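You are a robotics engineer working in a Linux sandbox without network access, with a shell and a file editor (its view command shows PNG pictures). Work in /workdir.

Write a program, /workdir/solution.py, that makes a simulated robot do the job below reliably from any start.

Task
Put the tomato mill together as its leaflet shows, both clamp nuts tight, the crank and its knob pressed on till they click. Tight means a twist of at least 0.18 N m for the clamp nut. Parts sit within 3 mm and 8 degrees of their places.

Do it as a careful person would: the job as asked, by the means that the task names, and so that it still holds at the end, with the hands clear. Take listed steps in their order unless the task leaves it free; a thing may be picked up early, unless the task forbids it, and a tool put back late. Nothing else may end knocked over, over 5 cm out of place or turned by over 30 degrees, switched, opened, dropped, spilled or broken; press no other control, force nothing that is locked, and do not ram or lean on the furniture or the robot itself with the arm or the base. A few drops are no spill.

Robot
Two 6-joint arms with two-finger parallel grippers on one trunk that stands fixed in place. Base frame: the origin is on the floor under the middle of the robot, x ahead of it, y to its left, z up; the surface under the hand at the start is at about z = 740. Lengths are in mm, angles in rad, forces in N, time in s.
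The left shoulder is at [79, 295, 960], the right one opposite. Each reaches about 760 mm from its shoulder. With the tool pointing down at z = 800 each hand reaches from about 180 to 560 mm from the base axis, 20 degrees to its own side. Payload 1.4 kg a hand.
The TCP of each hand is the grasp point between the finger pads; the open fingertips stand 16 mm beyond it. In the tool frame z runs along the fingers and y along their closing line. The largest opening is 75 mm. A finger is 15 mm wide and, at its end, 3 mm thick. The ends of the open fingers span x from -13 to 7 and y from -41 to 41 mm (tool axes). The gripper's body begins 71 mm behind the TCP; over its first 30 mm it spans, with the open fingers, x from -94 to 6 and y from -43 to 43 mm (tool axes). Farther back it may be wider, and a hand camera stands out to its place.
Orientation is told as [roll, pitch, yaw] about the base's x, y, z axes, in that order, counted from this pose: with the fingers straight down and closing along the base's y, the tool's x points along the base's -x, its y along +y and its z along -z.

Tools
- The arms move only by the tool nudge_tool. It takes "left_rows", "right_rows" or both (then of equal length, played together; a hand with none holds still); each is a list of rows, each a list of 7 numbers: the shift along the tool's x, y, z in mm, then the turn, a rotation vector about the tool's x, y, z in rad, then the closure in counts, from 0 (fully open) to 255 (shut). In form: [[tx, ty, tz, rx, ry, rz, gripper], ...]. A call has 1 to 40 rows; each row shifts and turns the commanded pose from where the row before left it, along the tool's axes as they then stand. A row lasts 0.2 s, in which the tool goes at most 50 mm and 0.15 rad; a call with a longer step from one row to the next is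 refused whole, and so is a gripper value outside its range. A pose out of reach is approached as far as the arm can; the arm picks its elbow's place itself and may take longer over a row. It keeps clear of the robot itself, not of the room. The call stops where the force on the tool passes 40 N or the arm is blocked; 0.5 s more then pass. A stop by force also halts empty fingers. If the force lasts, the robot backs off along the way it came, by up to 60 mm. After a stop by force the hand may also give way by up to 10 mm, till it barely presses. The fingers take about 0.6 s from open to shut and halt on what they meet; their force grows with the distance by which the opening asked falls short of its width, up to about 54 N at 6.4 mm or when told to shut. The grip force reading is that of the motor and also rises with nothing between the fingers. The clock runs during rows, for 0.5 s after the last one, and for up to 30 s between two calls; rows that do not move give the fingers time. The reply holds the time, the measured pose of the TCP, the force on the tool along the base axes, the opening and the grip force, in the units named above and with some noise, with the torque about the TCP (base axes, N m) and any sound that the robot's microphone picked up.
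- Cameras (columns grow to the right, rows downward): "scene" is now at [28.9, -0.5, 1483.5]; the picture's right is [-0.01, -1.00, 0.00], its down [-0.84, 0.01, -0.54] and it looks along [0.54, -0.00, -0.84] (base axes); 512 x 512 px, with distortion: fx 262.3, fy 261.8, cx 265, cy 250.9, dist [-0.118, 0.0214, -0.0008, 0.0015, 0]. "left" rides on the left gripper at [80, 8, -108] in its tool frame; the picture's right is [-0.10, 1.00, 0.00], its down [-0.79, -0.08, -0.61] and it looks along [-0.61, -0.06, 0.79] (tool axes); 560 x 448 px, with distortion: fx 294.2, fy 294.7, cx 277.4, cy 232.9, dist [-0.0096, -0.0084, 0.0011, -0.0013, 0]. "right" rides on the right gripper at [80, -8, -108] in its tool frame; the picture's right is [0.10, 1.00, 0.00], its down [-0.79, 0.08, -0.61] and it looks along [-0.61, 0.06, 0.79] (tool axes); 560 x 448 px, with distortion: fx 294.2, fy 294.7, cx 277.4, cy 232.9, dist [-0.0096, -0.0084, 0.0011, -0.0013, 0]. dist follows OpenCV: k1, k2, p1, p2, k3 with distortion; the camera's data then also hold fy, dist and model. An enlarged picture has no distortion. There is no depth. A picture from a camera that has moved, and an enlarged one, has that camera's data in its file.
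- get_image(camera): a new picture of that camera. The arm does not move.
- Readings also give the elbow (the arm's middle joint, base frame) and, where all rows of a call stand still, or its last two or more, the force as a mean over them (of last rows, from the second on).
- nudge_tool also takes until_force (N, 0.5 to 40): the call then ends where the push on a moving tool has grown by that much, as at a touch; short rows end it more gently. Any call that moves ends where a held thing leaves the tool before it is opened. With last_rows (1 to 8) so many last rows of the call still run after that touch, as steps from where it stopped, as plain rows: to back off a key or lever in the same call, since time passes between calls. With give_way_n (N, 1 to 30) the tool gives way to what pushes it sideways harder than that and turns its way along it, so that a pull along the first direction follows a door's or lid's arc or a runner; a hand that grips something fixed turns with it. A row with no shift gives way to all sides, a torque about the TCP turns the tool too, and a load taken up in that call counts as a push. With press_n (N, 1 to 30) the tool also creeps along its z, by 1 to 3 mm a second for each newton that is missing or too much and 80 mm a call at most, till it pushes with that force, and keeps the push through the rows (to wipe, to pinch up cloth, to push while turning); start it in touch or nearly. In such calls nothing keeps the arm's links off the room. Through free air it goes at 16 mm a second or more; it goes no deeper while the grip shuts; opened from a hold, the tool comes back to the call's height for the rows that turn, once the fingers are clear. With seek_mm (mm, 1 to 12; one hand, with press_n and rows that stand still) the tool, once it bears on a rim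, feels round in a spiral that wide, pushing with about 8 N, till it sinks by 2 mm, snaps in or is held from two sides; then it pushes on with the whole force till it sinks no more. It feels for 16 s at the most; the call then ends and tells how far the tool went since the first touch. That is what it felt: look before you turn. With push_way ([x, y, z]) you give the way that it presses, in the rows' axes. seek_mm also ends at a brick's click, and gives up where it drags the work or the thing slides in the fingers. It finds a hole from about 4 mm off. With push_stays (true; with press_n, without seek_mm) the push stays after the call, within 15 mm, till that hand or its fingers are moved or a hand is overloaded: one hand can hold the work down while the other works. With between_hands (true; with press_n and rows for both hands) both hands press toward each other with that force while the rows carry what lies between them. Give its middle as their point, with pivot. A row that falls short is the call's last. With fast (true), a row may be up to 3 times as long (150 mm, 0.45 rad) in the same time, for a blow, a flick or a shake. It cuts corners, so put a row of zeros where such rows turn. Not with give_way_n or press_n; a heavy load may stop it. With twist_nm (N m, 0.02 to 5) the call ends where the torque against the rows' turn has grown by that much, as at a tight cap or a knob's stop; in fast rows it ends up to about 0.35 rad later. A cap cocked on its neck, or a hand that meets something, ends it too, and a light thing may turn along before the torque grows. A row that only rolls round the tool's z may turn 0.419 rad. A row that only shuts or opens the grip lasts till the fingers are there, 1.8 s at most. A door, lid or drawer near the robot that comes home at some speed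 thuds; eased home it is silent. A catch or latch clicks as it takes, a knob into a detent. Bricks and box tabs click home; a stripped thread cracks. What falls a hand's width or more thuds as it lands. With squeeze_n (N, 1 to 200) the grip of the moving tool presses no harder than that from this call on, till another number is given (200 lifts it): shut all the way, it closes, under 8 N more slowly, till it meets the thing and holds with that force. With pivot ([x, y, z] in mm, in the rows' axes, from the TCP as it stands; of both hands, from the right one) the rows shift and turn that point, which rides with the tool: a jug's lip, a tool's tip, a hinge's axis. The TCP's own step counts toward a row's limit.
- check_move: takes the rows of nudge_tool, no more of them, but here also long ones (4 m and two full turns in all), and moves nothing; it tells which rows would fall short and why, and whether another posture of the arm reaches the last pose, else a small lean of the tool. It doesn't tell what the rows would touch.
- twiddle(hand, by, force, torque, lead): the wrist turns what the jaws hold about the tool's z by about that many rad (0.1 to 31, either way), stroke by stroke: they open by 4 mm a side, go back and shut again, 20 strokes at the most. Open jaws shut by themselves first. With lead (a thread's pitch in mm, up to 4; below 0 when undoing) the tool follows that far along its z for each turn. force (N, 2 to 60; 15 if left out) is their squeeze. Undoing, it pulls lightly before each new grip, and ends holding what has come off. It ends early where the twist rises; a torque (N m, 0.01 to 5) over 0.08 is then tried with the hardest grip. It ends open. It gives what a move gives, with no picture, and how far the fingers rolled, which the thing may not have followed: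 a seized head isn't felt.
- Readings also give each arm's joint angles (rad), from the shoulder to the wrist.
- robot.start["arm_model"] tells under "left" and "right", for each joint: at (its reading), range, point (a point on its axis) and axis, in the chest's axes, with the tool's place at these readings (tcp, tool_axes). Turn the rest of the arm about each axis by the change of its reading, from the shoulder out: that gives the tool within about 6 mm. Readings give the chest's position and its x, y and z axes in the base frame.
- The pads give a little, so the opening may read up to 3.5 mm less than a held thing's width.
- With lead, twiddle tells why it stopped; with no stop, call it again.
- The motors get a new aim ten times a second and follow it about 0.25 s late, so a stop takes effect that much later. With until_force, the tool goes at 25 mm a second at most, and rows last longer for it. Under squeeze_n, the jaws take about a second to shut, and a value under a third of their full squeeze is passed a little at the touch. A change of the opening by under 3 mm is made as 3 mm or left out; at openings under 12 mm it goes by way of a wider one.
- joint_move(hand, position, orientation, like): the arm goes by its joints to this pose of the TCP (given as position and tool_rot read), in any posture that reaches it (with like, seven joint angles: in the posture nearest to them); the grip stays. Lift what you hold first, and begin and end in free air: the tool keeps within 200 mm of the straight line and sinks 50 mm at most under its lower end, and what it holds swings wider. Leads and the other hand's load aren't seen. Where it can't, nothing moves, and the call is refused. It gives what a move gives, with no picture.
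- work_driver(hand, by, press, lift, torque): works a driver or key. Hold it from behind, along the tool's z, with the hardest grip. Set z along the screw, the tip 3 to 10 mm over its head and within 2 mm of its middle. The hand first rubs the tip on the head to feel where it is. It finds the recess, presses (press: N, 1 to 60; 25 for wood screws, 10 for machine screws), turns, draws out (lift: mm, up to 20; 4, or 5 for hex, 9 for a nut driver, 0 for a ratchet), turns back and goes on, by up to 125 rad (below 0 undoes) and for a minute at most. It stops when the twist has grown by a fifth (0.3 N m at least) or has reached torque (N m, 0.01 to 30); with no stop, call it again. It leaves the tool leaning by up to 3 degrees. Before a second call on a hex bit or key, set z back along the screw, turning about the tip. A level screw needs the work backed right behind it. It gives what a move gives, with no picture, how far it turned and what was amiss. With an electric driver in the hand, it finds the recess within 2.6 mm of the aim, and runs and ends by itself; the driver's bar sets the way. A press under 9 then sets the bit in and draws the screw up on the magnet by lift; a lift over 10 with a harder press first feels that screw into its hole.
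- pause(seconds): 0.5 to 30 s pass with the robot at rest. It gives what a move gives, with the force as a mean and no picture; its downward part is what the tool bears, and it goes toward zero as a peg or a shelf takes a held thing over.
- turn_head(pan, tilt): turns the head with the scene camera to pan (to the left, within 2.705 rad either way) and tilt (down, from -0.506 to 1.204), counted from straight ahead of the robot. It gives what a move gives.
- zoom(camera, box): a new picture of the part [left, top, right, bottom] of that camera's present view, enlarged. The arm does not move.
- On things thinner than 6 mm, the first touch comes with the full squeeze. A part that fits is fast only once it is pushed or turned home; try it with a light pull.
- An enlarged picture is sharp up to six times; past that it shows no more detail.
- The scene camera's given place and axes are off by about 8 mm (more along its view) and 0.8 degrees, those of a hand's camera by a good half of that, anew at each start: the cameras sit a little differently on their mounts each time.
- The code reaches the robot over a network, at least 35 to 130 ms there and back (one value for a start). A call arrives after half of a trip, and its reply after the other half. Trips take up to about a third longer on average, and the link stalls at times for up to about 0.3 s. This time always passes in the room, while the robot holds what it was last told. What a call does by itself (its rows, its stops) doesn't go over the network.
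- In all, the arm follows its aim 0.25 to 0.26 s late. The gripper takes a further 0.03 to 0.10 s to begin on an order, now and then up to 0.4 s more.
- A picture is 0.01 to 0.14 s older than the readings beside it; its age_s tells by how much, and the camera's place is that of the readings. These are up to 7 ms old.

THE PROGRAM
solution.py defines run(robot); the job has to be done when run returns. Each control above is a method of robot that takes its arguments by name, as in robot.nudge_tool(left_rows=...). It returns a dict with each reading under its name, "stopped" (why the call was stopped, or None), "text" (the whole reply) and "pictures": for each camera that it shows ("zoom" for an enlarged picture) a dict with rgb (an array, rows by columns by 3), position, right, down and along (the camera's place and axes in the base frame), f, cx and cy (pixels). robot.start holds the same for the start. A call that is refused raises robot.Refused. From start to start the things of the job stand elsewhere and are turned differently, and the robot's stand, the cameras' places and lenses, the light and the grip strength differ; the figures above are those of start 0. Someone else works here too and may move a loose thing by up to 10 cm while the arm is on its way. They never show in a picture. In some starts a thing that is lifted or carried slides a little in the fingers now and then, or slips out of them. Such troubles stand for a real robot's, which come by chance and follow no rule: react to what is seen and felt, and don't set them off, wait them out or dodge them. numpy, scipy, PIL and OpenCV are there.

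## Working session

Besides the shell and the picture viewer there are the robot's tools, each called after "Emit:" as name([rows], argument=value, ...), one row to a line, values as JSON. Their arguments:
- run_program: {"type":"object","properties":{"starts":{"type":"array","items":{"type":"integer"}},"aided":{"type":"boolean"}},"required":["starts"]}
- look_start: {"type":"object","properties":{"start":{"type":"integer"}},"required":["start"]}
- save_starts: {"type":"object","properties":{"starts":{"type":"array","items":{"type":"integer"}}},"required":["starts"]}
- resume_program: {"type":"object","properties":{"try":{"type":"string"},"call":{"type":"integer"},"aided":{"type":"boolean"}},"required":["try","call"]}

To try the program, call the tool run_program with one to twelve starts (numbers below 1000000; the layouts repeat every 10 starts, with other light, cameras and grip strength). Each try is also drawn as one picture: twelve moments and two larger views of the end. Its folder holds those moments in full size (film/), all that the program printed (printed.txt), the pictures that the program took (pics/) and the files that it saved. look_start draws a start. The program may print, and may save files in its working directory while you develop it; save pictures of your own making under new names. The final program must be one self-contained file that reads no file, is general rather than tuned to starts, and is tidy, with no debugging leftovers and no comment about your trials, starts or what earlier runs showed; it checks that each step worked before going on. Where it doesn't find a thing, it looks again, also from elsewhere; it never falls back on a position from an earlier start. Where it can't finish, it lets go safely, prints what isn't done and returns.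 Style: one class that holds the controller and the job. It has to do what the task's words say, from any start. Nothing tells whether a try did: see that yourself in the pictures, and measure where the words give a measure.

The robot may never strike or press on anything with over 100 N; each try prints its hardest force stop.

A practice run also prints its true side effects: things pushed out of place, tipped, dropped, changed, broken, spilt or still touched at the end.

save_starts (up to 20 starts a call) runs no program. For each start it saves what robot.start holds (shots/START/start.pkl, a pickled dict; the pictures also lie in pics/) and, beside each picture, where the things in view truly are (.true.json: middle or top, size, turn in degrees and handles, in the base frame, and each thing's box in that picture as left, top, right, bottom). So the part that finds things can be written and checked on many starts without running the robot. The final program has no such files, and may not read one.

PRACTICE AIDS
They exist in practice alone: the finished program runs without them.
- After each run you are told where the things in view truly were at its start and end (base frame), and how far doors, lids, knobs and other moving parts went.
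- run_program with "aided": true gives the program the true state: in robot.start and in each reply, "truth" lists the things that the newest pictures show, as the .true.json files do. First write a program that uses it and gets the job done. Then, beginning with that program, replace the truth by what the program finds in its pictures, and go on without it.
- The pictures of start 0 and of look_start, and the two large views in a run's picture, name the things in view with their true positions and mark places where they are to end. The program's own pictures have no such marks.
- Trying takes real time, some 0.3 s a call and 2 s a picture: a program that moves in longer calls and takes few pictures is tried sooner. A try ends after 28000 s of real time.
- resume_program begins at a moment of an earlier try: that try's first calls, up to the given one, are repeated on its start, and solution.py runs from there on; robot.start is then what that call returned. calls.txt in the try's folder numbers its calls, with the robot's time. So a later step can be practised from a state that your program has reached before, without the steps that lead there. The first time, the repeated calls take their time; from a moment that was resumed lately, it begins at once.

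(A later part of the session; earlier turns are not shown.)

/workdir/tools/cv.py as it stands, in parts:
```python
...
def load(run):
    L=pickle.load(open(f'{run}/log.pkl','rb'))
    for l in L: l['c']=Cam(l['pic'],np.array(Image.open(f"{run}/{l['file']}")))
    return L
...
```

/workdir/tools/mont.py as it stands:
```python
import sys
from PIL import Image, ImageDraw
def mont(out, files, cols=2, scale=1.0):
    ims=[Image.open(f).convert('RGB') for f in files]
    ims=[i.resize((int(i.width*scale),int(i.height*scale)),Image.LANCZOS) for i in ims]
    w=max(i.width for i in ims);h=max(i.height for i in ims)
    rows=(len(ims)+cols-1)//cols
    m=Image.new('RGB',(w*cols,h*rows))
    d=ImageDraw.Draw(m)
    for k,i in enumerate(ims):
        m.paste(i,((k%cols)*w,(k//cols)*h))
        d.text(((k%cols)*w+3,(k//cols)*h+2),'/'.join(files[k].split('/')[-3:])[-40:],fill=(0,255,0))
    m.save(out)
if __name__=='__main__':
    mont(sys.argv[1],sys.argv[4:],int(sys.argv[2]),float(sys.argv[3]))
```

```bash
cd /workdir && cat tools/reg.py tools/dv.py exp/base.py tmp/t.py; cat tools/cv.py
```

```text
import sys; sys.path.insert(0,'tools')
from cv import *
BOX=(190,720,-350,400)
def hp(c,hand):
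    rgb=c.rgb.astype(np.float32); g=np.log(rgb.mean(2)+5)
    sm=cv2.GaussianBlur(g,(0,0),1.5)
    grad=np.hypot(cv2.Sobel(sm,-1,1,0),cv2.Sobel(sm,-1,0,1))/8
    s=cv2.GaussianBlur(rgb,(0,0),2); ch=(s[...,0]-s[...,2])/(s.sum(2)+10)
    ok=(grad<0.02)&(np.abs(ch-np.median(ch[:200]))<0.04)&(s.mean(2)>55)&(s.mean(2)<190)
    ok=cv2.erode(ok.astype(np.uint8),np.ones((7,7)),borderValue=0).astype(np.float32)
    G=c.ortho(*BOX,740,1,cv2.GaussianBlur(g,(0,0),.7)); M=(c.ortho(*BOX,740,1,ok)>.99).astype(np.float32)
    b=lambda a,s:cv2.GaussianBlur(a*M,(0,0),s)/(cv2.GaussianBlur(M,(0,0),s)+1e-3)
    h=b(G,1.3)-b(G,5); h-=b(h,5)
    return np.clip(h,-.03,.03)*M,M
def register(c,MAP,MM):
    x=np.zeros(6)
    for it,(S,P) in enumerate([(28,22),(8,16),(4,16),(3,16)]):
        cc=c.moved(x); H,M=hp(cc,True); O=[]
        for i in range(S+P,H.shape[0]-S-P,12):
            for j in range(S+P,H.shape[1]-S-P,12):
                if M[i-P:i+P+1,j-P:j+P+1].mean()<.7 or MM[i-P:i+P+1,j-P:j+P+1].mean()<.7: continue
                s=cv2.matchTemplate(MAP[i-P-S:i+P+S+1,j-P-S:j+P+S+1],H[i-P:i+P+1,j-P:j+P+1],cv2.TM_CCOEFF_NORMED)
                a,b=np.unravel_index(s.argmax(),s.shape)
                if s.max()<.45 or min(a,b)==0 or max(a,b)==2*S: continue
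                da=.5*(s[a-1,b]-s[a+1,b])/(s[a-1,b]-2*s[a,b]+s[a+1,b]); db=.5*(s[a,b-1]-s[a,b+1])/(s[a,b-1]-2*s[a,b]+s[a,b+1])
                O.append([BOX[1]-i,BOX[3]-j,740,BOX[1]-i-(a+da-S),BOX[3]-j-(b+db-S),740])
        O=np.array(O)
        if len(O)<10: return None
        uv=cc.proj(O[:,:3])
        def f(x): return np.concatenate([(c.moved(x).at(uv,740)-O[:,3:])[:,:2].ravel(),x[:3]/50,x[3:]/.3])
        for fs in ([10,4,1.5] if it==0 else [.5]):
            r=least_squares(f,x,loss='cauchy',f_scale=fs,x_scale=[1,1,1,.003,.003,.003]); x=r.x
    e=np.abs(r.fun[:-6]); cov=np.linalg.inv(r.jac.T@r.jac)*(1.5*np.median(e))**2*5
    return x,len(O),np.median(e),np.sqrt(np.diag(cov))
if __name__=='__main__':
  D=[]
  for run in sys.argv[1:]:
    L=load(run)
    zs=[l['c'] for l in L if l['cam']=='scene' and l['box'] is not None]
    x=scenecal(zs,L[0]['truth'],False); print(run,x[:3],np.degrees(x[3:]))
    hs=[hp(z.moved(x),False) for z in zs]
    MM=sum(m for h,m in hs); MAP=sum(h for h,m in hs)/np.maximum(MM,1); MM=np.minimum(MM,1)
    for i,l in enumerate(L):
        if l['cam']=='scene' or l['box'] is not None: continue
        h=l['cam']; r=register(l['c'],MAP,MM)
        if r is None: continue
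        x,n,e,sd=r; p=np.array(l['read'][h+'_position']); R=rpy(l['read'][h+'_tool_rot'])
        dt=x[:3]+(rv(x[3:])-np.eye(3))@(p-l['c'].p)
        q=np.delete(l['read'][h+'_joint angles'],2)
        print(i,h[0],q,'dtcp',dt.round(1),'rot',np.degrees(x[3:]).round(1),'tool',np.degrees(R.T@x[3:]).round(1),n,round(e,2),np.degrees(sd[3:]).max().round(2))
        D.append(dict(run=run,i=i,h=h,q=q,p=p,R=R,x=x,dt=dt,sd=sd,n=n,e=e,cp=l['c'].p,cR=l['c'].R))
  pickle.dump(D,open('tmp/reg.pkl','wb'))
import glob, pickle, sys, json, time
import numpy as np, cv2
from PIL import Image
np.set_printoptions(precision=2, suppress=True, linewidth=200)
for _f in sorted(glob.glob('/workdir/src/[a-y]_*.py')): exec(compile(open(_f).read(),_f,'exec'))
def draw(view,items,size=480,margin=25,box=None):
    P=[project(view,outline(f,p,view.pose[:3,3],c[0] if c else ())[0]) for f,p,*c in items]
    if box is None:
        A=np.vstack(P); H,W=view.clear.shape; A=A[(A>0).all(1)&(A<[W,H]).all(1)]
        if not len(A): A=np.array([[0,0],[W,H]])
        lo,hi=A.min(0)-margin,A.max(0)+margin
    else: lo,hi=np.array(box[:2],float),np.array(box[2:],float)
    k=size/(hi-lo).max(); o=(lo+hi)/2-size/2/k
    im=cv2.warpAffine(np.clip(view.rgb,0,255).astype(np.uint8),np.array([[k,0,-o[0]*k],[0,k,-o[1]*k]]),(size,size),flags=cv2.INTER_CUBIC)
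    for p,col in zip(P,[(0,255,0),(0,120,255),(255,255,0),(255,0,255),(0,255,255)]*5):
        for u in (p-o)*k:
            if np.abs(u).max()<1e4: cv2.circle(im,(int(u[0]*16),int(u[1]*16)),10,col,-1,cv2.LINE_AA,4)
    return im
def label(im,t):
    cv2.putText(im,t,(3,13),0,.42,(0,0,0),3); cv2.putText(im,t,(3,13),0,.42,(255,255,0),1); return im
def save(ims,cols,f='/workdir/tmp/a.png'):
    ims=list(ims)
    while len(ims)%cols: ims.append(ims[0]*0)
    Image.fromarray(np.vstack([np.hstack(ims[i:i+cols]) for i in range(0,len(ims),cols)])).save(f)
import time, pickle
import numpy as np, cv2
from PIL import Image
from scipy.spatial.transform import Rotation as Rot
np.set_printoptions(precision=2, suppress=True, linewidth=200)
R0=np.diag([-1.,1,-1])
def rv(v): return Rot.from_rotvec(v).as_matrix()
def vr(R): return Rot.from_matrix(R).as_rotvec()
def rpy(a): return Rot.from_euler('xyz',a).as_matrix()@R0
def tool(yaw=0,tilt=0):
    return rv([0,0,np.radians(yaw)])@rv([0,-np.radians(tilt),0])@R0
class B:
    def __init__(s,robot):
        s.r=robot; s.last=robot.start
        s.cmd={h:s.pose(h) for h in('left','right')}
        s.g={'left':0,'right':0}
        s.log=[]
    def pose(s,h):
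        return np.array(s.last[h+'_position'],float), rpy(s.last[h+'_tool_rot'])
    def rows(s,h,p,R,step=30,astep=0.1,still=0):
        p0,Ra=s.cmd[h]; p=np.array(p,float)
        w=vr(Ra.T@R)
        n=max(1,int(np.ceil(max(np.linalg.norm(p-p0)/step,np.linalg.norm(w)/astep))))
        rows=[]
        for i in range(n):
            Ri=Ra@rv(w*i/n)
            rows.append([*map(float,Ri.T@(p-p0)/n),*map(float,w/n),s.g[h]])
        return rows+[[0,0,0,0,0,0,s.g[h]]]*still
    def go(s,h,p,R=None,step=30,astep=0.1,still=0,quiet=False,**kw):
        if R is None: R=s.cmd[h][1]
        rows=s.rows(h,p,R,step,astep,still)
        for i in range(0,len(rows),40):
            s.last=s.r.nudge_tool(**{h+'_rows':rows[i:i+40]},**kw)
            if s.last['stopped']: break
        s.cmd[h]=(np.array(p,float),R)
        if not quiet: s.show(h)
        return s.last
    def show(s,h,tag=''):
        p,R=s.pose(h); L=s.last
        print(tag,h[0],'t',L['time_s'],'cmd',s.cmd[h][0],'err',p-s.cmd[h][0],'rot',np.degrees(vr(R@s.cmd[h][1].T)),'F',L[h+'_ft_force'],'M',L[h+'_moment'],'w',L[h+'_gripper_width'],L[h+'_grasp_force'],L['stopped'] or '')
    def grip(s,h,g,**kw):
        s.g[h]=g
        s.last=s.r.nudge_tool(**{h+'_rows':[[0,0,0,0,0,0,g]]},**kw); s.show(h,'grip')
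    def truth(s,name):
        r=s.r.get_image(camera='scene')
        return [t for t in r['truth'] if name in t['name']]
    def pic(s,cam,box=None,tag=''):
        r=s.r.zoom(camera=cam,box=[int(v) for v in box]) if box is not None else s.r.get_image(camera=cam)
        p=dict(r['pictures']['zoom' if box is not None else cam])
        n=len(s.log)
        Image.fromarray(p['rgb']).save(f'p{n:03d}_{cam}{tag}.png')
        s.log.append(dict(file=f'p{n:03d}_{cam}{tag}.png',cam=cam,box=box,pic={k:v for k,v in p.items() if k!='rgb'},read={k:v for k,v in s.last.items() if k not in('pictures','text')},truth=r.get('truth'),keys=list(r.keys())))
        pickle.dump(s.log,open('log.pkl','wb'))
        return p
import sys; sys.path.insert(0,'tools')
from dv import *
from scipy.optimize import least_squares
V=pickle.load(open('tmp/fv.pkl','rb'))
def seg(a,b,n):
    a=np.array(a,float);b=np.array(b,float); t=(np.arange(n)+.5)/n
    return np.hstack([a+t[:,None]*(b-a),np.tile(unit(b-a),(n,1))])
def fing(P,w=75):
    t0,t1,z1,t2,xb,xb2,gap,t3=P; E=[]
    for s in(-1,1):
        f=lambda x,t,z:(x,s*(w/2+t+gap),z)
        E+=[seg(f(6.5,t0,15),f(6.5,t1,z1),10),seg(f(6.5,t1,z1),f(6.5,t2,-40),16),seg(f(6.5,.6,16+t3),f(6.5,1.6,16+t3),6),seg(f(5,0,16),f(xb,0,16),8),seg(f(xb,0,16),f(xb2,0,-24),20)]
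    return shape(E)
P=np.array([2.2,5.3,-5,18,-6.5,-46.5,0,-.3]); poses={}
for it in range(4):
    F=fing(P); obs=[]
    for k,(s,h,v) in enumerate(V):
        if it==0:
            poses[k]=max((best_match(v,F,pose_of([0,0,z]),12) for z in(-6,-3,0,3,6)),key=lambda r:r[1])[0]
        r=refine(v,F,pose_of(poses[k][:3,3]),[4]*3+[.6*DEG]*3,slack=1.5); poses[k]=r.pose
        pts,d=outline(F,r.pose,v.pose[:3,3]); px,n=in_picture(v,pts,d); pl,ok,st=edges_across(v,px,n,2)
        j=(st*(ok>0)).argmax(1); i=np.arange(len(j)); obs.append((v,r.pose,px+n*pl[i,j][:,None],n,ok[i,j]>.5,r.share))
        v.cache.clear()
    # schur step
    H=np.zeros((8,8));g=np.zeros(8);E=[]
    for v,T,q,n,ok,sh in obs:
        f=lambda P,x:((project(v,outline(fing(P),displaced(T,x),v.pose[:3,3])[0])-q)*n).sum(1)[ok]
        r0=f(P,np.zeros(6)); w=1/(1+(r0/.4)**2); E.append(np.median(np.abs(r0)))
        A=np.array([(f(P+e*.01,np.zeros(6))-r0)/.01 for e in np.eye(8)]).T; B=np.array([(f(P,e*1e-4)-r0)/1e-4 for e in np.eye(6)]).T
        pr=np.diag(np.r_[[2]*3,[.4*DEG]*3]**-2.); x0=step_between(np.eye(4),T)
        Bi=np.linalg.inv(B.T@(B*w[:,None])+pr); AB=A.T@(B*w[:,None])
        H+=A.T@(A*w[:,None])-AB@Bi@AB.T; g+=A.T@(w*r0)-AB@Bi@(B.T@(w*r0)+pr@x0)
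    X=np.array([step_between(np.eye(4),o[1]) for o in obs]); X[:,3:]/=DEG
    print(P,np.median(E),'share',np.min([o[5] for o in obs]),'\n L',X[::2].mean(0),X[::2].std(0),'\n R',X[1::2].mean(0),X[1::2].std(0))
    H[6,6]+=1e6
    P=P-np.linalg.solve(H+np.eye(8)*.01,g)
print(X[:2],X[20:22])
save([draw(V[k][2],[(F,poses[k])],size=700) for k in(0,21)],2)
import pickle, numpy as np, cv2, sys
from PIL import Image
from scipy.spatial.transform import Rotation as Rot
from scipy.optimize import least_squares
np.set_printoptions(precision=2, suppress=True, linewidth=200)
R0=np.diag([-1.,1,-1])
def rv(v): return Rot.from_rotvec(v).as_matrix()
def vr(R): return Rot.from_matrix(R).as_rotvec()
def rpy(a): return Rot.from_euler('xyz',a).as_matrix()@R0
class Cam:
    def __init__(s,p,rgb=None):
        s.rgb=rgb; s.p=np.array(p['position'],float)
        R=np.array([p['right'],p['down'],p['along']],float).T
        u,_,v=np.linalg.svd(R); s.R=u@v
        s.f=np.array([p['f'],p.get('fy',p['f'])]); s.c=np.array([p['cx'],p['cy']]); s.d=np.array(p.get('dist',[0]*5),float)
    def proj(s,X):
        x=(np.asarray(X,float)-s.p)@s.R
        z=np.maximum(x[...,2],1e-3); a=x[...,0]/z; b=x[...,1]/z
        r2=np.minimum(a*a+b*b,3); k1,k2,p1,p2,k3=s.d
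        g=1+k1*r2+k2*r2*r2
        return np.stack([a*g+2*p1*a*b+p2*(r2+2*a*a),b*g+p1*(r2+2*b*b)+2*p2*a*b],-1)*s.f+s.c
    def ray(s,uv):
        uv=np.asarray(uv,float)
        K=np.array([[s.f[0],0,s.c[0]],[0,s.f[1],s.c[1]],[0,0,1]])
        n=cv2.undistortPointsIter(uv.reshape(-1,1,2),K,s.d,None,None,(3,30,1e-7)).reshape(uv.shape)
        return np.concatenate([n,np.ones(n.shape[:-1]+(1,))],-1)@s.R.T
    def at(s,uv,z):
        r=s.ray(uv); return s.p+r*((z-s.p[2])/r[...,2])[...,None]
    def moved(s,x):
        import copy; c=copy.copy(s); c.p=s.p+x[:3]; c.R=rv(x[3:6])@s.R; return c
    def ortho(s,x0,x1,y0,y1,z,res,img=None):
        xs=np.arange(x1,x0,-res); ys=np.arange(y1,y0,-res)
        X=np.stack(np.broadcast_arrays(xs[:,None],ys[None,:],z),-1)
        uv=s.proj(X).astype(np.float32)
        return cv2.remap(s.rgb if img is None else img,uv[...,0],uv[...,1],cv2.INTER_LINEAR)
def load(run):
    L=pickle.load(open(f'{run}/log.pkl','rb'))
    for l in L: l['c']=Cam(l['pic'],np.array(Image.open(f"{run}/{l['file']}")))
    return L
def ringfind(c,xy,z,rings,search=25,res=0.25):
    """rings: list of (radius, sign) sign +1: brighter outside"""
    m=search+max(r for r,_ in rings)+3
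    o=c.ortho(xy[0]-m,xy[0]+m,xy[1]-m,xy[1]+m,z,res).astype(np.float32)
    g=cv2.GaussianBlur(o[...,0],(0,0),0.4/res)
    gu=cv2.Sobel(g,-1,1,0);gv=cv2.Sobel(g,-1,0,1); n=np.hypot(gu,gv)+10; gu/=n; gv/=n
    k=int((max(r for r,_ in rings)+2)/res); v,u=np.mgrid[-k:k+1,-k:k+1]*res; rr=np.hypot(u,v)+1e-6
    w=sum(sg*np.exp(-.5*((rr-r)/.4)**2)/r for r,sg in rings); w/=np.abs(w).sum()
    s=cv2.matchTemplate(gu,(w*u/rr).astype(np.float32),cv2.TM_CCORR)+cv2.matchTemplate(gv,(w*v/rr).astype(np.float32),cv2.TM_CCORR)
    i,j=np.unravel_index(s.argmax(),s.shape)
    return np.array([xy[0]+m-(i+k)*res,xy[1]+m-(j+k)*res,z]),s.max()
def truthpts(T):
    P=[]
    for t in T:
        c=np.array(t['centre']); a=np.radians(t['yaw']); d=np.array([np.cos(a),np.sin(a),0]); n=t['name']
        if t['foot_top_z'][0]>760: continue
        if n=='clamp nut': P.append(([*c[:2],755],[(3,1),(13.5,-1)]))
        if n=='bearing bush': P.append(([*c[:2],757],[(5.3,1),(12,-1)]))
        if n=='sieve disc': P.append(([*c[:2],742],[(50,-1)]))
        if n=='mill crank': P.append(([*(c-28.5*d)[:2],754],[(4,1),(9.5,-1)]))
        if n=='bridge bar': P.append(([*c[:2],757],[(8.5,1)]))
    return P
def scenecal(cams,T,verbose=False):
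    obs=[]
    for X,rings in truthpts(T):
        for c in cams:
            uv=c.proj(X)
            if (uv>35).all() and (uv<477).all():
                Y,sc=ringfind(c,X,X[2],rings)
                if verbose: print(np.array(X),Y-X,sc)
                if sc>.3: obs.append((c,np.array(X),c.proj(Y)))
    def f(x): return np.concatenate([c.moved(x).at(uv,X[2])[:2]-X[:2] for c,X,uv in obs]+[x[:3]/8*.4,x[3:]/.014*.4])
    r=least_squares(f,np.zeros(6),loss='soft_l1',x_scale=[1,1,1,.001,.001,.001])
    if verbose: print(r.x[:3],np.degrees(r.x[3:]),r.fun)
    return r.x
```

View /workdir/start0/pics/000_scene.png

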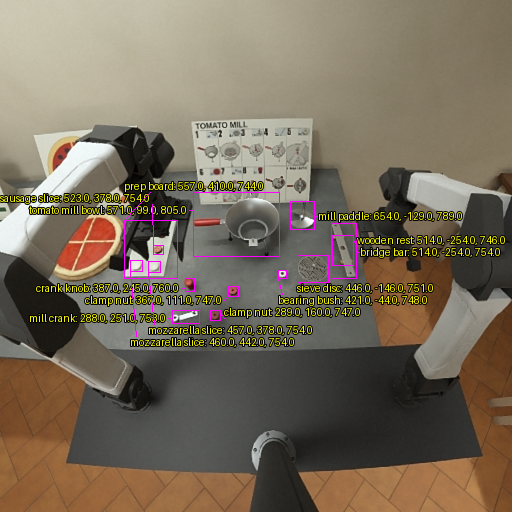

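```bash
cd /workdir && ls runs/00[3-7]* | head -150; cat exp/e3.py exp/e4.py; python3 -c "
import pickle,json
s=pickle.load(open('shots/0/start.pkl','rb'))
print(json.dumps(s['arm_model']))
print({k:v for k,v in s['pictures']['left'].items() if k!='rgb'})
"; ls shots/0 shots/0/pics; cat shots/0/pics/*scene.true.json | head -c 1500
```

```text
runs/003_start0:
calls.txt
film
film.png
pics
printed.txt
solution.py

runs/004_start0:
calls.txt
film
film.png
log.pkl
p000_scene.png
p001_scene.png
p002_scene.png
p003_scene.png
p004_scene.png
p005_left.png
p006_left.png
p007_left.png
p008_left.png
p009_left.png
p010_left.png
p011_left.png
p012_left.png
p013_left.png
p014_left.png
p015_left.png
p016_left.png
p017_left.png
p018_scene.png
p019_right.png
p020_right.png
p021_right.png
p022_right.png
p023_right.png
p024_right.png
p025_right.png
p026_right.png
p027_right.png
p028_right.png
p029_right.png
p030_right.png
p031_right.png
p032_scene.png
p033_left.png
p034_left.png
p035_left.png
p036_left.png
p037_right.png
p038_right.png
pics
printed.txt
solution.py

runs/004_start10:
calls.txt
film
film.png
log.pkl
p000_scene.png
p001_scene.png
p002_scene.png
p003_scene.png
p004_scene.png
p005_left.png
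p006_left.png
p007_left.png
p008_left.png
p009_left.png
p010_left.png
p011_left.png
p012_left.png
p013_left.png
p014_left.png
p015_left.png
p016_left.png
p017_left.png
p018_scene.png
p019_right.png
p020_right.png
p021_right.png
p022_right.png
p023_right.png
p024_right.png
p025_right.png
p026_right.png
p027_right.png
p028_right.png
p029_right.png
p030_right.png
p031_right.png
p032_scene.png
p033_left.png
p034_left.png
p035_left.png
p036_left.png
p037_right.png
p038_right.png
pics
printed.txt
solution.py

runs/005_start0:
calls.txt
film
film.png
log.pkl
p000_right.png
p001_right.png
p002_right.png
p003_scene.png
p004_right.png
p005_left.png
p006_left.png
p007_left.png
pics
printed.txt
solution.py

runs/006_start10:
calls.txt
film
film.png
log.pkl
p000_left.png
p001_leftz.png
p002_left.png
p003_leftz.png
p004_left.png
p005_leftz.png
p006_left.png
p007_leftz.png
p008_left.png
p009_leftz.png
p010_left.png
p011_leftz.png
p012_left.png
p013_leftz.png
p014_left.png
p015_leftz.png
p016_left.png
p017_leftz.png
p018_left.png
p019_leftz.png
p020_left.png
p021_leftz.png
p022_left.png
p023_leftz.png
def run(robot):
    b=B(robot)
    b.go('left',[300,40,880],tool(0),quiet=True)
    b.go('right',[310,-90,885],tool(90,45),quiet=True)
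    b.grip('left',255)
    b.pic('right'); b.pic('right',[200,130,400,330])
    b.grip('left',0)
    b.go('left',[300,40,880],tool(-90),quiet=True)
    b.pic('right'); b.pic('scene',[150,170,330,350])
    b.go('left',[300,60,880],tool(60),quiet=True)
    b.pic('right')
    b.go('right',[250,-450,1000],tool(-30),quiet=True)
    b.go('left',[380,60,920],tool(0,25),quiet=True)
    b.go('left',[472,42,910],tool(3,25))
    b.grip('left',80)
    b.go('left',[472,42,863],tool(3,25))
    b.pic('left')
    b.grip('left',255); b.pic('left')
    for dz in (3,6,10,15):
        b.go('left',[472,42,863+dz],still=2)
    print(b.truth('bowl'))
    for x in (450,420,390,360):
        b.go('left',[x,42,875],step=6)
    print(b.truth('bowl'))
    b.go('left',[360,42,863],step=6)
    b.grip('left',80)
    b.go('left',[360,42,920])
    b.pic('left')
def run(robot):
    b=B(robot)
    def look(h,X,yaw,tilt,dist,size,up=18):
        R=tool(yaw,tilt); cam=np.array([80,8 if h=='left' else -8,-108.])
        a=np.radians(37.7-up); d=np.array([-np.sin(a),0,np.cos(a)])
        p=np.array(X)-R@(cam+d*dist)
        b.go(h,p,R,quiet=True,still=1); print(p,b.pose(h)[0]-p)
        if np.linalg.norm(b.pose(h)[0]-p)>8: b.cmd[h]=b.pose(h)
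        P=b.pic(h); v=np.array(X)-P['position']
        v=rv(np.radians({'left':[.3,-1,-2.2],'right':[2.3,-3,2.7]}[h])).T@v
        u=np.array([v@P['right'],v@P['down']])/(v@P['along'])*P['f']+[P['cx'],P['cy']]
        s=size/dist*P['f']/2
        b.pic(h,[u[0]-s*1.25,u[1]-s,u[0]+s*1.25,u[1]+s],'z')
    b.go('right',[250,-450,1000],tool(-30),quiet=True)
    for X,yaw in(([289,160,748],-20),([288,251,750],17),([387,245,760],-10)):
        look('left',X,yaw,0,220,90); look('left',X,yaw,50,260,90)
    look('left',[421,-44,748],-50,0,220,70); look('left',[421,-44,748],-50,55,300,70)
    b.go('left',[380,100,950],tool(-20,20),quiet=True)
    look('left',[574,48,830],-20,25,250,240,10)
    look('left',[479,43,858],-20,0,200,70)
    look('left',[479,43,858],-20,60,230,70)
    look('left',[574,48,800],-20,65,330,170,20)
    b.go('left',[250,450,1000],tool(30),quiet=True)
    look('right',[446,-146,750],20,0,220,130); look('right',[446,-146,750],20,50,250,70)
    look('right',[654,-129,790],10,55,280,140); look('right',[654,-129,790],10,25,250,140)
    look('right',[654,-129,825],10,25,210,50)
    look('right',[514,-254,757],10,10,230,80); look('right',[420,-262,757],10,0,220,80)
{"left": {"at": [0.23213, 0.18064, 0.0, 1.43204, 1.52716, 1.56608, 0.23126], "range": [[-2.58309, 3.01942], [-1.53589, 2.05949], [0.0, 0.0], [0.03491, 3.05433], [-1.53589, 1.53589], [0.03491, 3.10669], [-2.05949, 2.05949]], "point": [[60.0, 300.0, -40.9], [79.5, 295.4, 0.0], [79.5, 295.4, 0.0], [125.6, 284.5, 259.7], [366.3, 227.6, 309.4], [404.9, 218.5, 235.4], [366.4, 227.4, 200.1]], "axis": [[0.0, 0.0, -1.0], [0.2301, 0.9732, 0.0], [0.0, 0.0, 0.0], [0.2301, 0.9732, 0.0], [0.2301, 0.9732, 0.0], [0.9732, -0.2301, 0.0017], [-0.0006, 0.0049, 1.0]], "slides": [false, false, false, false, false, false, false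], "tcp": [322.5, 226.8, 69.1], "tool_axes": [[-1.0, 0.0009, -0.0006], [0.0009, 1.0, -0.0049], [0.0006, -0.0049, -1.0]]}, "right": {"at": [-0.00384, 0.46775, 0.0, 1.63223, 1.05627, 1.57638, -0.00367], "range": [[-2.58309, 3.01942], [-1.53589, 2.05949], [0.0, 0.0], [0.03491, 3.05433], [-1.53589, 1.53589], [0.03491, 3.10669], [-2.05949, 2.05949]], "point": [[60.0, -300.0, -40.9], [80.0, -300.1, 0.0], [80.0, -300.1, 0.0], [199.0, -300.5, 235.6], [440.8, -301.4, 163.8], [479.2, -301.6, 89.2], [439.2, -301.6, 54.5]], "axis": [[0.0, 0.0, 1.0], [0.0038, 1.0, 0.0], [0.0, 0.0, 0.0], [0.0038, 1.0, 0.0], [0.0038, 1.0, 0.0], [-0.9999, 0.0038, 0.0146], [-0.0146, -0.0055, -0.9999]], "slides": [false, false, false, false, false, false, false], "tcp": [393.3, -302.3, -75.9], "tool_axes": [[-0.9999, 0.0001, 0.0146], [0.0, 1.0, -0.0055], [-0.0146, -0.0055, -0.9999]]}}
{'position': array([ 241.9,  235.2, 1136.7]), 'right': array([ 0.099 ,  0.995 , -0.0057]), 'down': array([ 0.7867, -0.0747,  0.6128]), 'along': array([ 0.6093, -0.0651, -0.7902]), 'f': 294.2, 'cx': 277.4, 'cy': 232.9, 'fy': 294.7, 'dist': array([-0.0096, -0.0084,  0.0011, -0.0013,  0.    ]), 'model': 'radial', 'age_s': 0.032}
shots/0:
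pics
start.pkl

shots/0/pics:
000_left.json
000_left.png
000_left.true.json
000_right.json
000_right.png
000_right.true.json
000_scene.json
000_scene.png
000_scene.true.json
{"time_s": 0.0, "things": [{"name": "tomato mill bowl", "centre": [571.0, 99.0, 805.0], "size": [275.0, 220.0, 130.0], "yaw": -87.0, "tilt": 0, "foot_top_z": [740.0, 870.0], "box": [193, 192, 279, 256]}, {"name": "sieve disc", "centre": [446.0, -146.0, 751.0], "size": [100.0, 100.0, 23.0], "yaw": 96.0, "tilt": 0, "foot_top_z": [740.0, 763.0], "box": [297, 255, 328, 282]}, {"name": "mill paddle", "centre": [654.0, -129.0, 789.0], "size": [92.0, 92.0, 97.0], "yaw": 101.0, "tilt": 0, "foot_top_z": [740.0, 837.0], "box": [290, 201, 314, 229]}, {"name": "bridge bar", "centre": [514.0, -254.0, 754.0], "size": [220.0, 28.0, 5.0], "yaw": 5.0, "tilt": 0, "foot_top_z": [752.0, 757.0], "box": [331, 223, 356, 278]}, {"name": "bearing bush", "centre": [421.0, -44.0, 748.0], "size": [24.0, 23.0, 17.0], "yaw": 143.0, "tilt": 0, "foot_top_z": [740.0, 757.0], "box": [278, 270, 286, 278]}, {"name": "clamp nut", "centre": [367.0, 111.0, 747.0], "size": [28.0, 27.0, 15.0], "yaw": -132.0, "tilt": 0, "foot_top_z": [740.0, 755.0], "box": [228, 286, 238, 296]}, {"name": "clamp nut", "centre": [289.0, 160.0, 747.0], "size": [28.0, 27.0, 15.0], "yaw": -60.0, "tilt": 0, "foot_top_z": [740.0, 755.0], "box": [210, 310, 220, 320]}, {"name": "mill crank", "centre": [288.0, 251.0, 753.0], "size": [77.0, 20.0, 27.0], "yaw": -73.0, "tilt": 0, "foot_top_z": [740.0, 767.0], "box": [172, 310, 199, 323]}, {"name": "crank knob", "centre": [387.0, 245.0, 760.0], "size": [28.0, 28.0, 40.0], "yaw": -6.0, "tilt": 0, "
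```

```bash
cd /workdir && ls runs/007_start10 runs/001_start0/pics | head -80; python3 tools/mont.py tmp/a.png 5 0.55 runs/006_start10/p0{01,03,05,07,09,11,13,15,17,19,21,23}_leftz.png runs/007_start10/*z.png; for s in 0 1 2 3 4 5 6 7 8 9; do python3 -c "
import json
T=json.load(open('shots/$s/pics/000_scene.true.json'))['things']
print($s,'; '.join('%s %d,%d y%d'%(t['name'].split()[-1],t['centre'][0],t['centre'][1],t['yaw']) for t in T if t['name'].split()[-1] in ('bowl','disc','paddle','bar','bush','nut','crank','knob','board')))
"; done
```

```text
runs/001_start0/pics:
000_left.json
000_left.png
000_right.json
000_right.png
000_scene.json
000_scene.png
001_zoom.json
001_zoom.png
002_zoom.json
002_zoom.png
003_zoom.json
003_zoom.png
004_zoom.json
004_zoom.png
005_zoom.json
005_zoom.png
006_zoom.json
006_zoom.png
007_zoom.json
007_zoom.png
008_zoom.json
008_zoom.png
009_zoom.json
009_zoom.png

runs/007_start10:
calls.txt
film
film.png
log.pkl
p000_right.png
p001_right.png
p002_right.png
p003_right.png
p004_right.png
p005_right.png
p006_scene.png
p007_right.png
p008_right.png
p009_right.png
p010_right.png
p011_right.png
p012_right.png
p013_scene.png
pics
printed.txt
solution.py
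0 bowl 571,99 y-87; disc 446,-146 y96; paddle 654,-129 y101; bar 514,-254 y5; bush 421,-44 y143; nut 367,111 y-132; nut 289,160 y-60; crank 288,251 y-73; knob 387,245 y-6; board 557,410 y-90
1 bowl 565,-22 y-88; disc 353,-139 y116; paddle 538,-247 y84; bar 568,-345 y7; bush 405,-15 y-21; nut 656,172 y141; nut 446,154 y-166; crank 354,222 y169; knob 360,104 y58; board 557,565 y90; board 557,310 y-90
2 bowl 588,-84 y-86; disc 398,-287 y98; paddle 599,-290 y-1; bar 542,-385 y-1; bush 378,-44 y45; nut 309,-75 y28; nut 475,127 y161; crank 618,133 y-30; knob 374,198 y27; board 557,260 y-90
3 bowl 582,24 y-90; disc 356,-114 y-100; paddle 651,-195 y110; bar 456,-231 y-6; bush 392,41 y104; nut 420,-17 y80; nut 503,220 y-34; crank 579,225 y-80; knob 410,213 y64
4 bowl 513,34 y-88; disc 336,-206 y138; paddle 559,-204 y93; bar 625,-310 y11; bush 362,132 y27; nut 261,101 y179; nut 329,-12 y25; crank 530,234 y95; knob 425,242 y149
5 bowl 582,74 y-90; disc 497,-145 y-3; paddle 642,-142 y105; bar 528,-260 y12; bush 326,221 y157; nut 426,-23 y-63; nut 554,261 y21; crank 321,142 y41; knob 435,239 y33; board 607,410 y-90
6 bowl 561,-27 y-91; disc 321,-267 y54; paddle 579,-245 y-15; bar 554,-357 y7; bush 374,-96 y47; nut 433,182 y-14; nut 331,168 y14; crank 549,189 y138; knob 361,38 y-49; board 557,310 y-90
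7 bowl 532,74 y-90; disc 460,-149 y1; paddle 594,-140 y94; bar 503,-265 y-6; bush 330,104 y-74; nut 645,276 y-99; nut 575,254 y171; crank 464,294 y-28; knob 375,231 y8; board 557,410 y-90
8 bowl 546,24 y-98; disc 305,-207 y6; paddle 651,-219 y-1; bar 500,-315 y-10; bush 367,46 y6; nut 349,98 y57; nut 382,-113 y-53; crank 603,228 y-39; knob 269,97 y-65
9 bowl 532,24 y-90; disc 343,-8 y-178; paddle 525,-206 y-8; bar 496,-324 y-3; bush 388,170 y-128; nut 339,222 y-80; crank 463,213 y-29; knob 622,-160 y-121Traceback (most recent call last):
  File "/workdir/tools/mont.py", line 15, in <module>
    mont(sys.argv[1],sys.argv[4:],int(sys.argv[2]),float(sys.argv[3]))
    ~~~~^^^^^^^^^^^^^^^^^^^^^^^^^^^^^^^^^^^^^^^^^^^^^^^^^^^^^^^^^^^^^^
  File "/workdir/tools/mont.py", line 4, in mont
    ims=[Image.open(f).convert('RGB') for f in files]
         ~~~~~~~~~~^^^
    fp = builtins.open(filename, "rb")
FileNotFoundError: [Errno 2] No such file or directory: 'runs/007_start10/*z.png'
```

View /workdir/tmp/a.png

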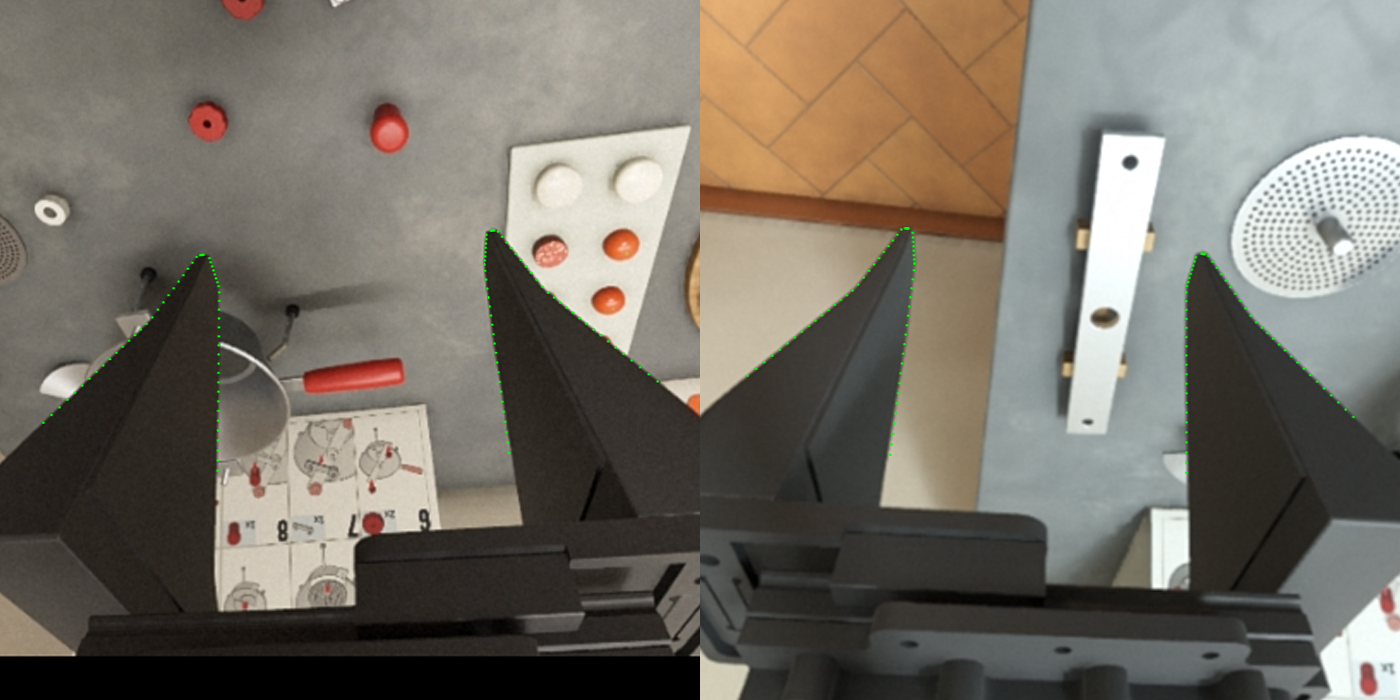

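```bash
cd /workdir && python3 tools/mont.py tmp/a.png 5 0.6 runs/006_start10/p0{01,03,05,07,09,11,13,15,17,19,21,23}_leftz.png runs/007_start10/p00[0-5]*.png; cat exp/e5.py; ls runs/006_start10/ | tail -20
```

```text
def run(robot):
    b=B(robot); h='right'
    for p,t in (([595.79,-131.14,903.63],25),([496.44,-248.97,864.32],10)):
        b.go(h,p,tool(10,t),still=1)
        for i in range(6):
            b.pic(h); b.last=robot.pause(seconds=[.5,.5,.5,1,3,1][i]); print(b.last['time_s'],b.pose(h)[0],b.last[h+'_joint angles'],b.last[h+'_ft_force'])
        b.pic('scene',[280,100,512,332])
p021_leftz.png
p022_left.png
p023_leftz.png
p024_right.png
p025_rightz.png
p026_right.png
p027_rightz.png
p028_right.png
p029_rightz.png
p030_right.png
p031_rightz.png
p032_right.png
p033_rightz.png
p034_right.png
p035_rightz.png
p036_right.png
p037_rightz.png
pics
printed.txt
solution.py
```

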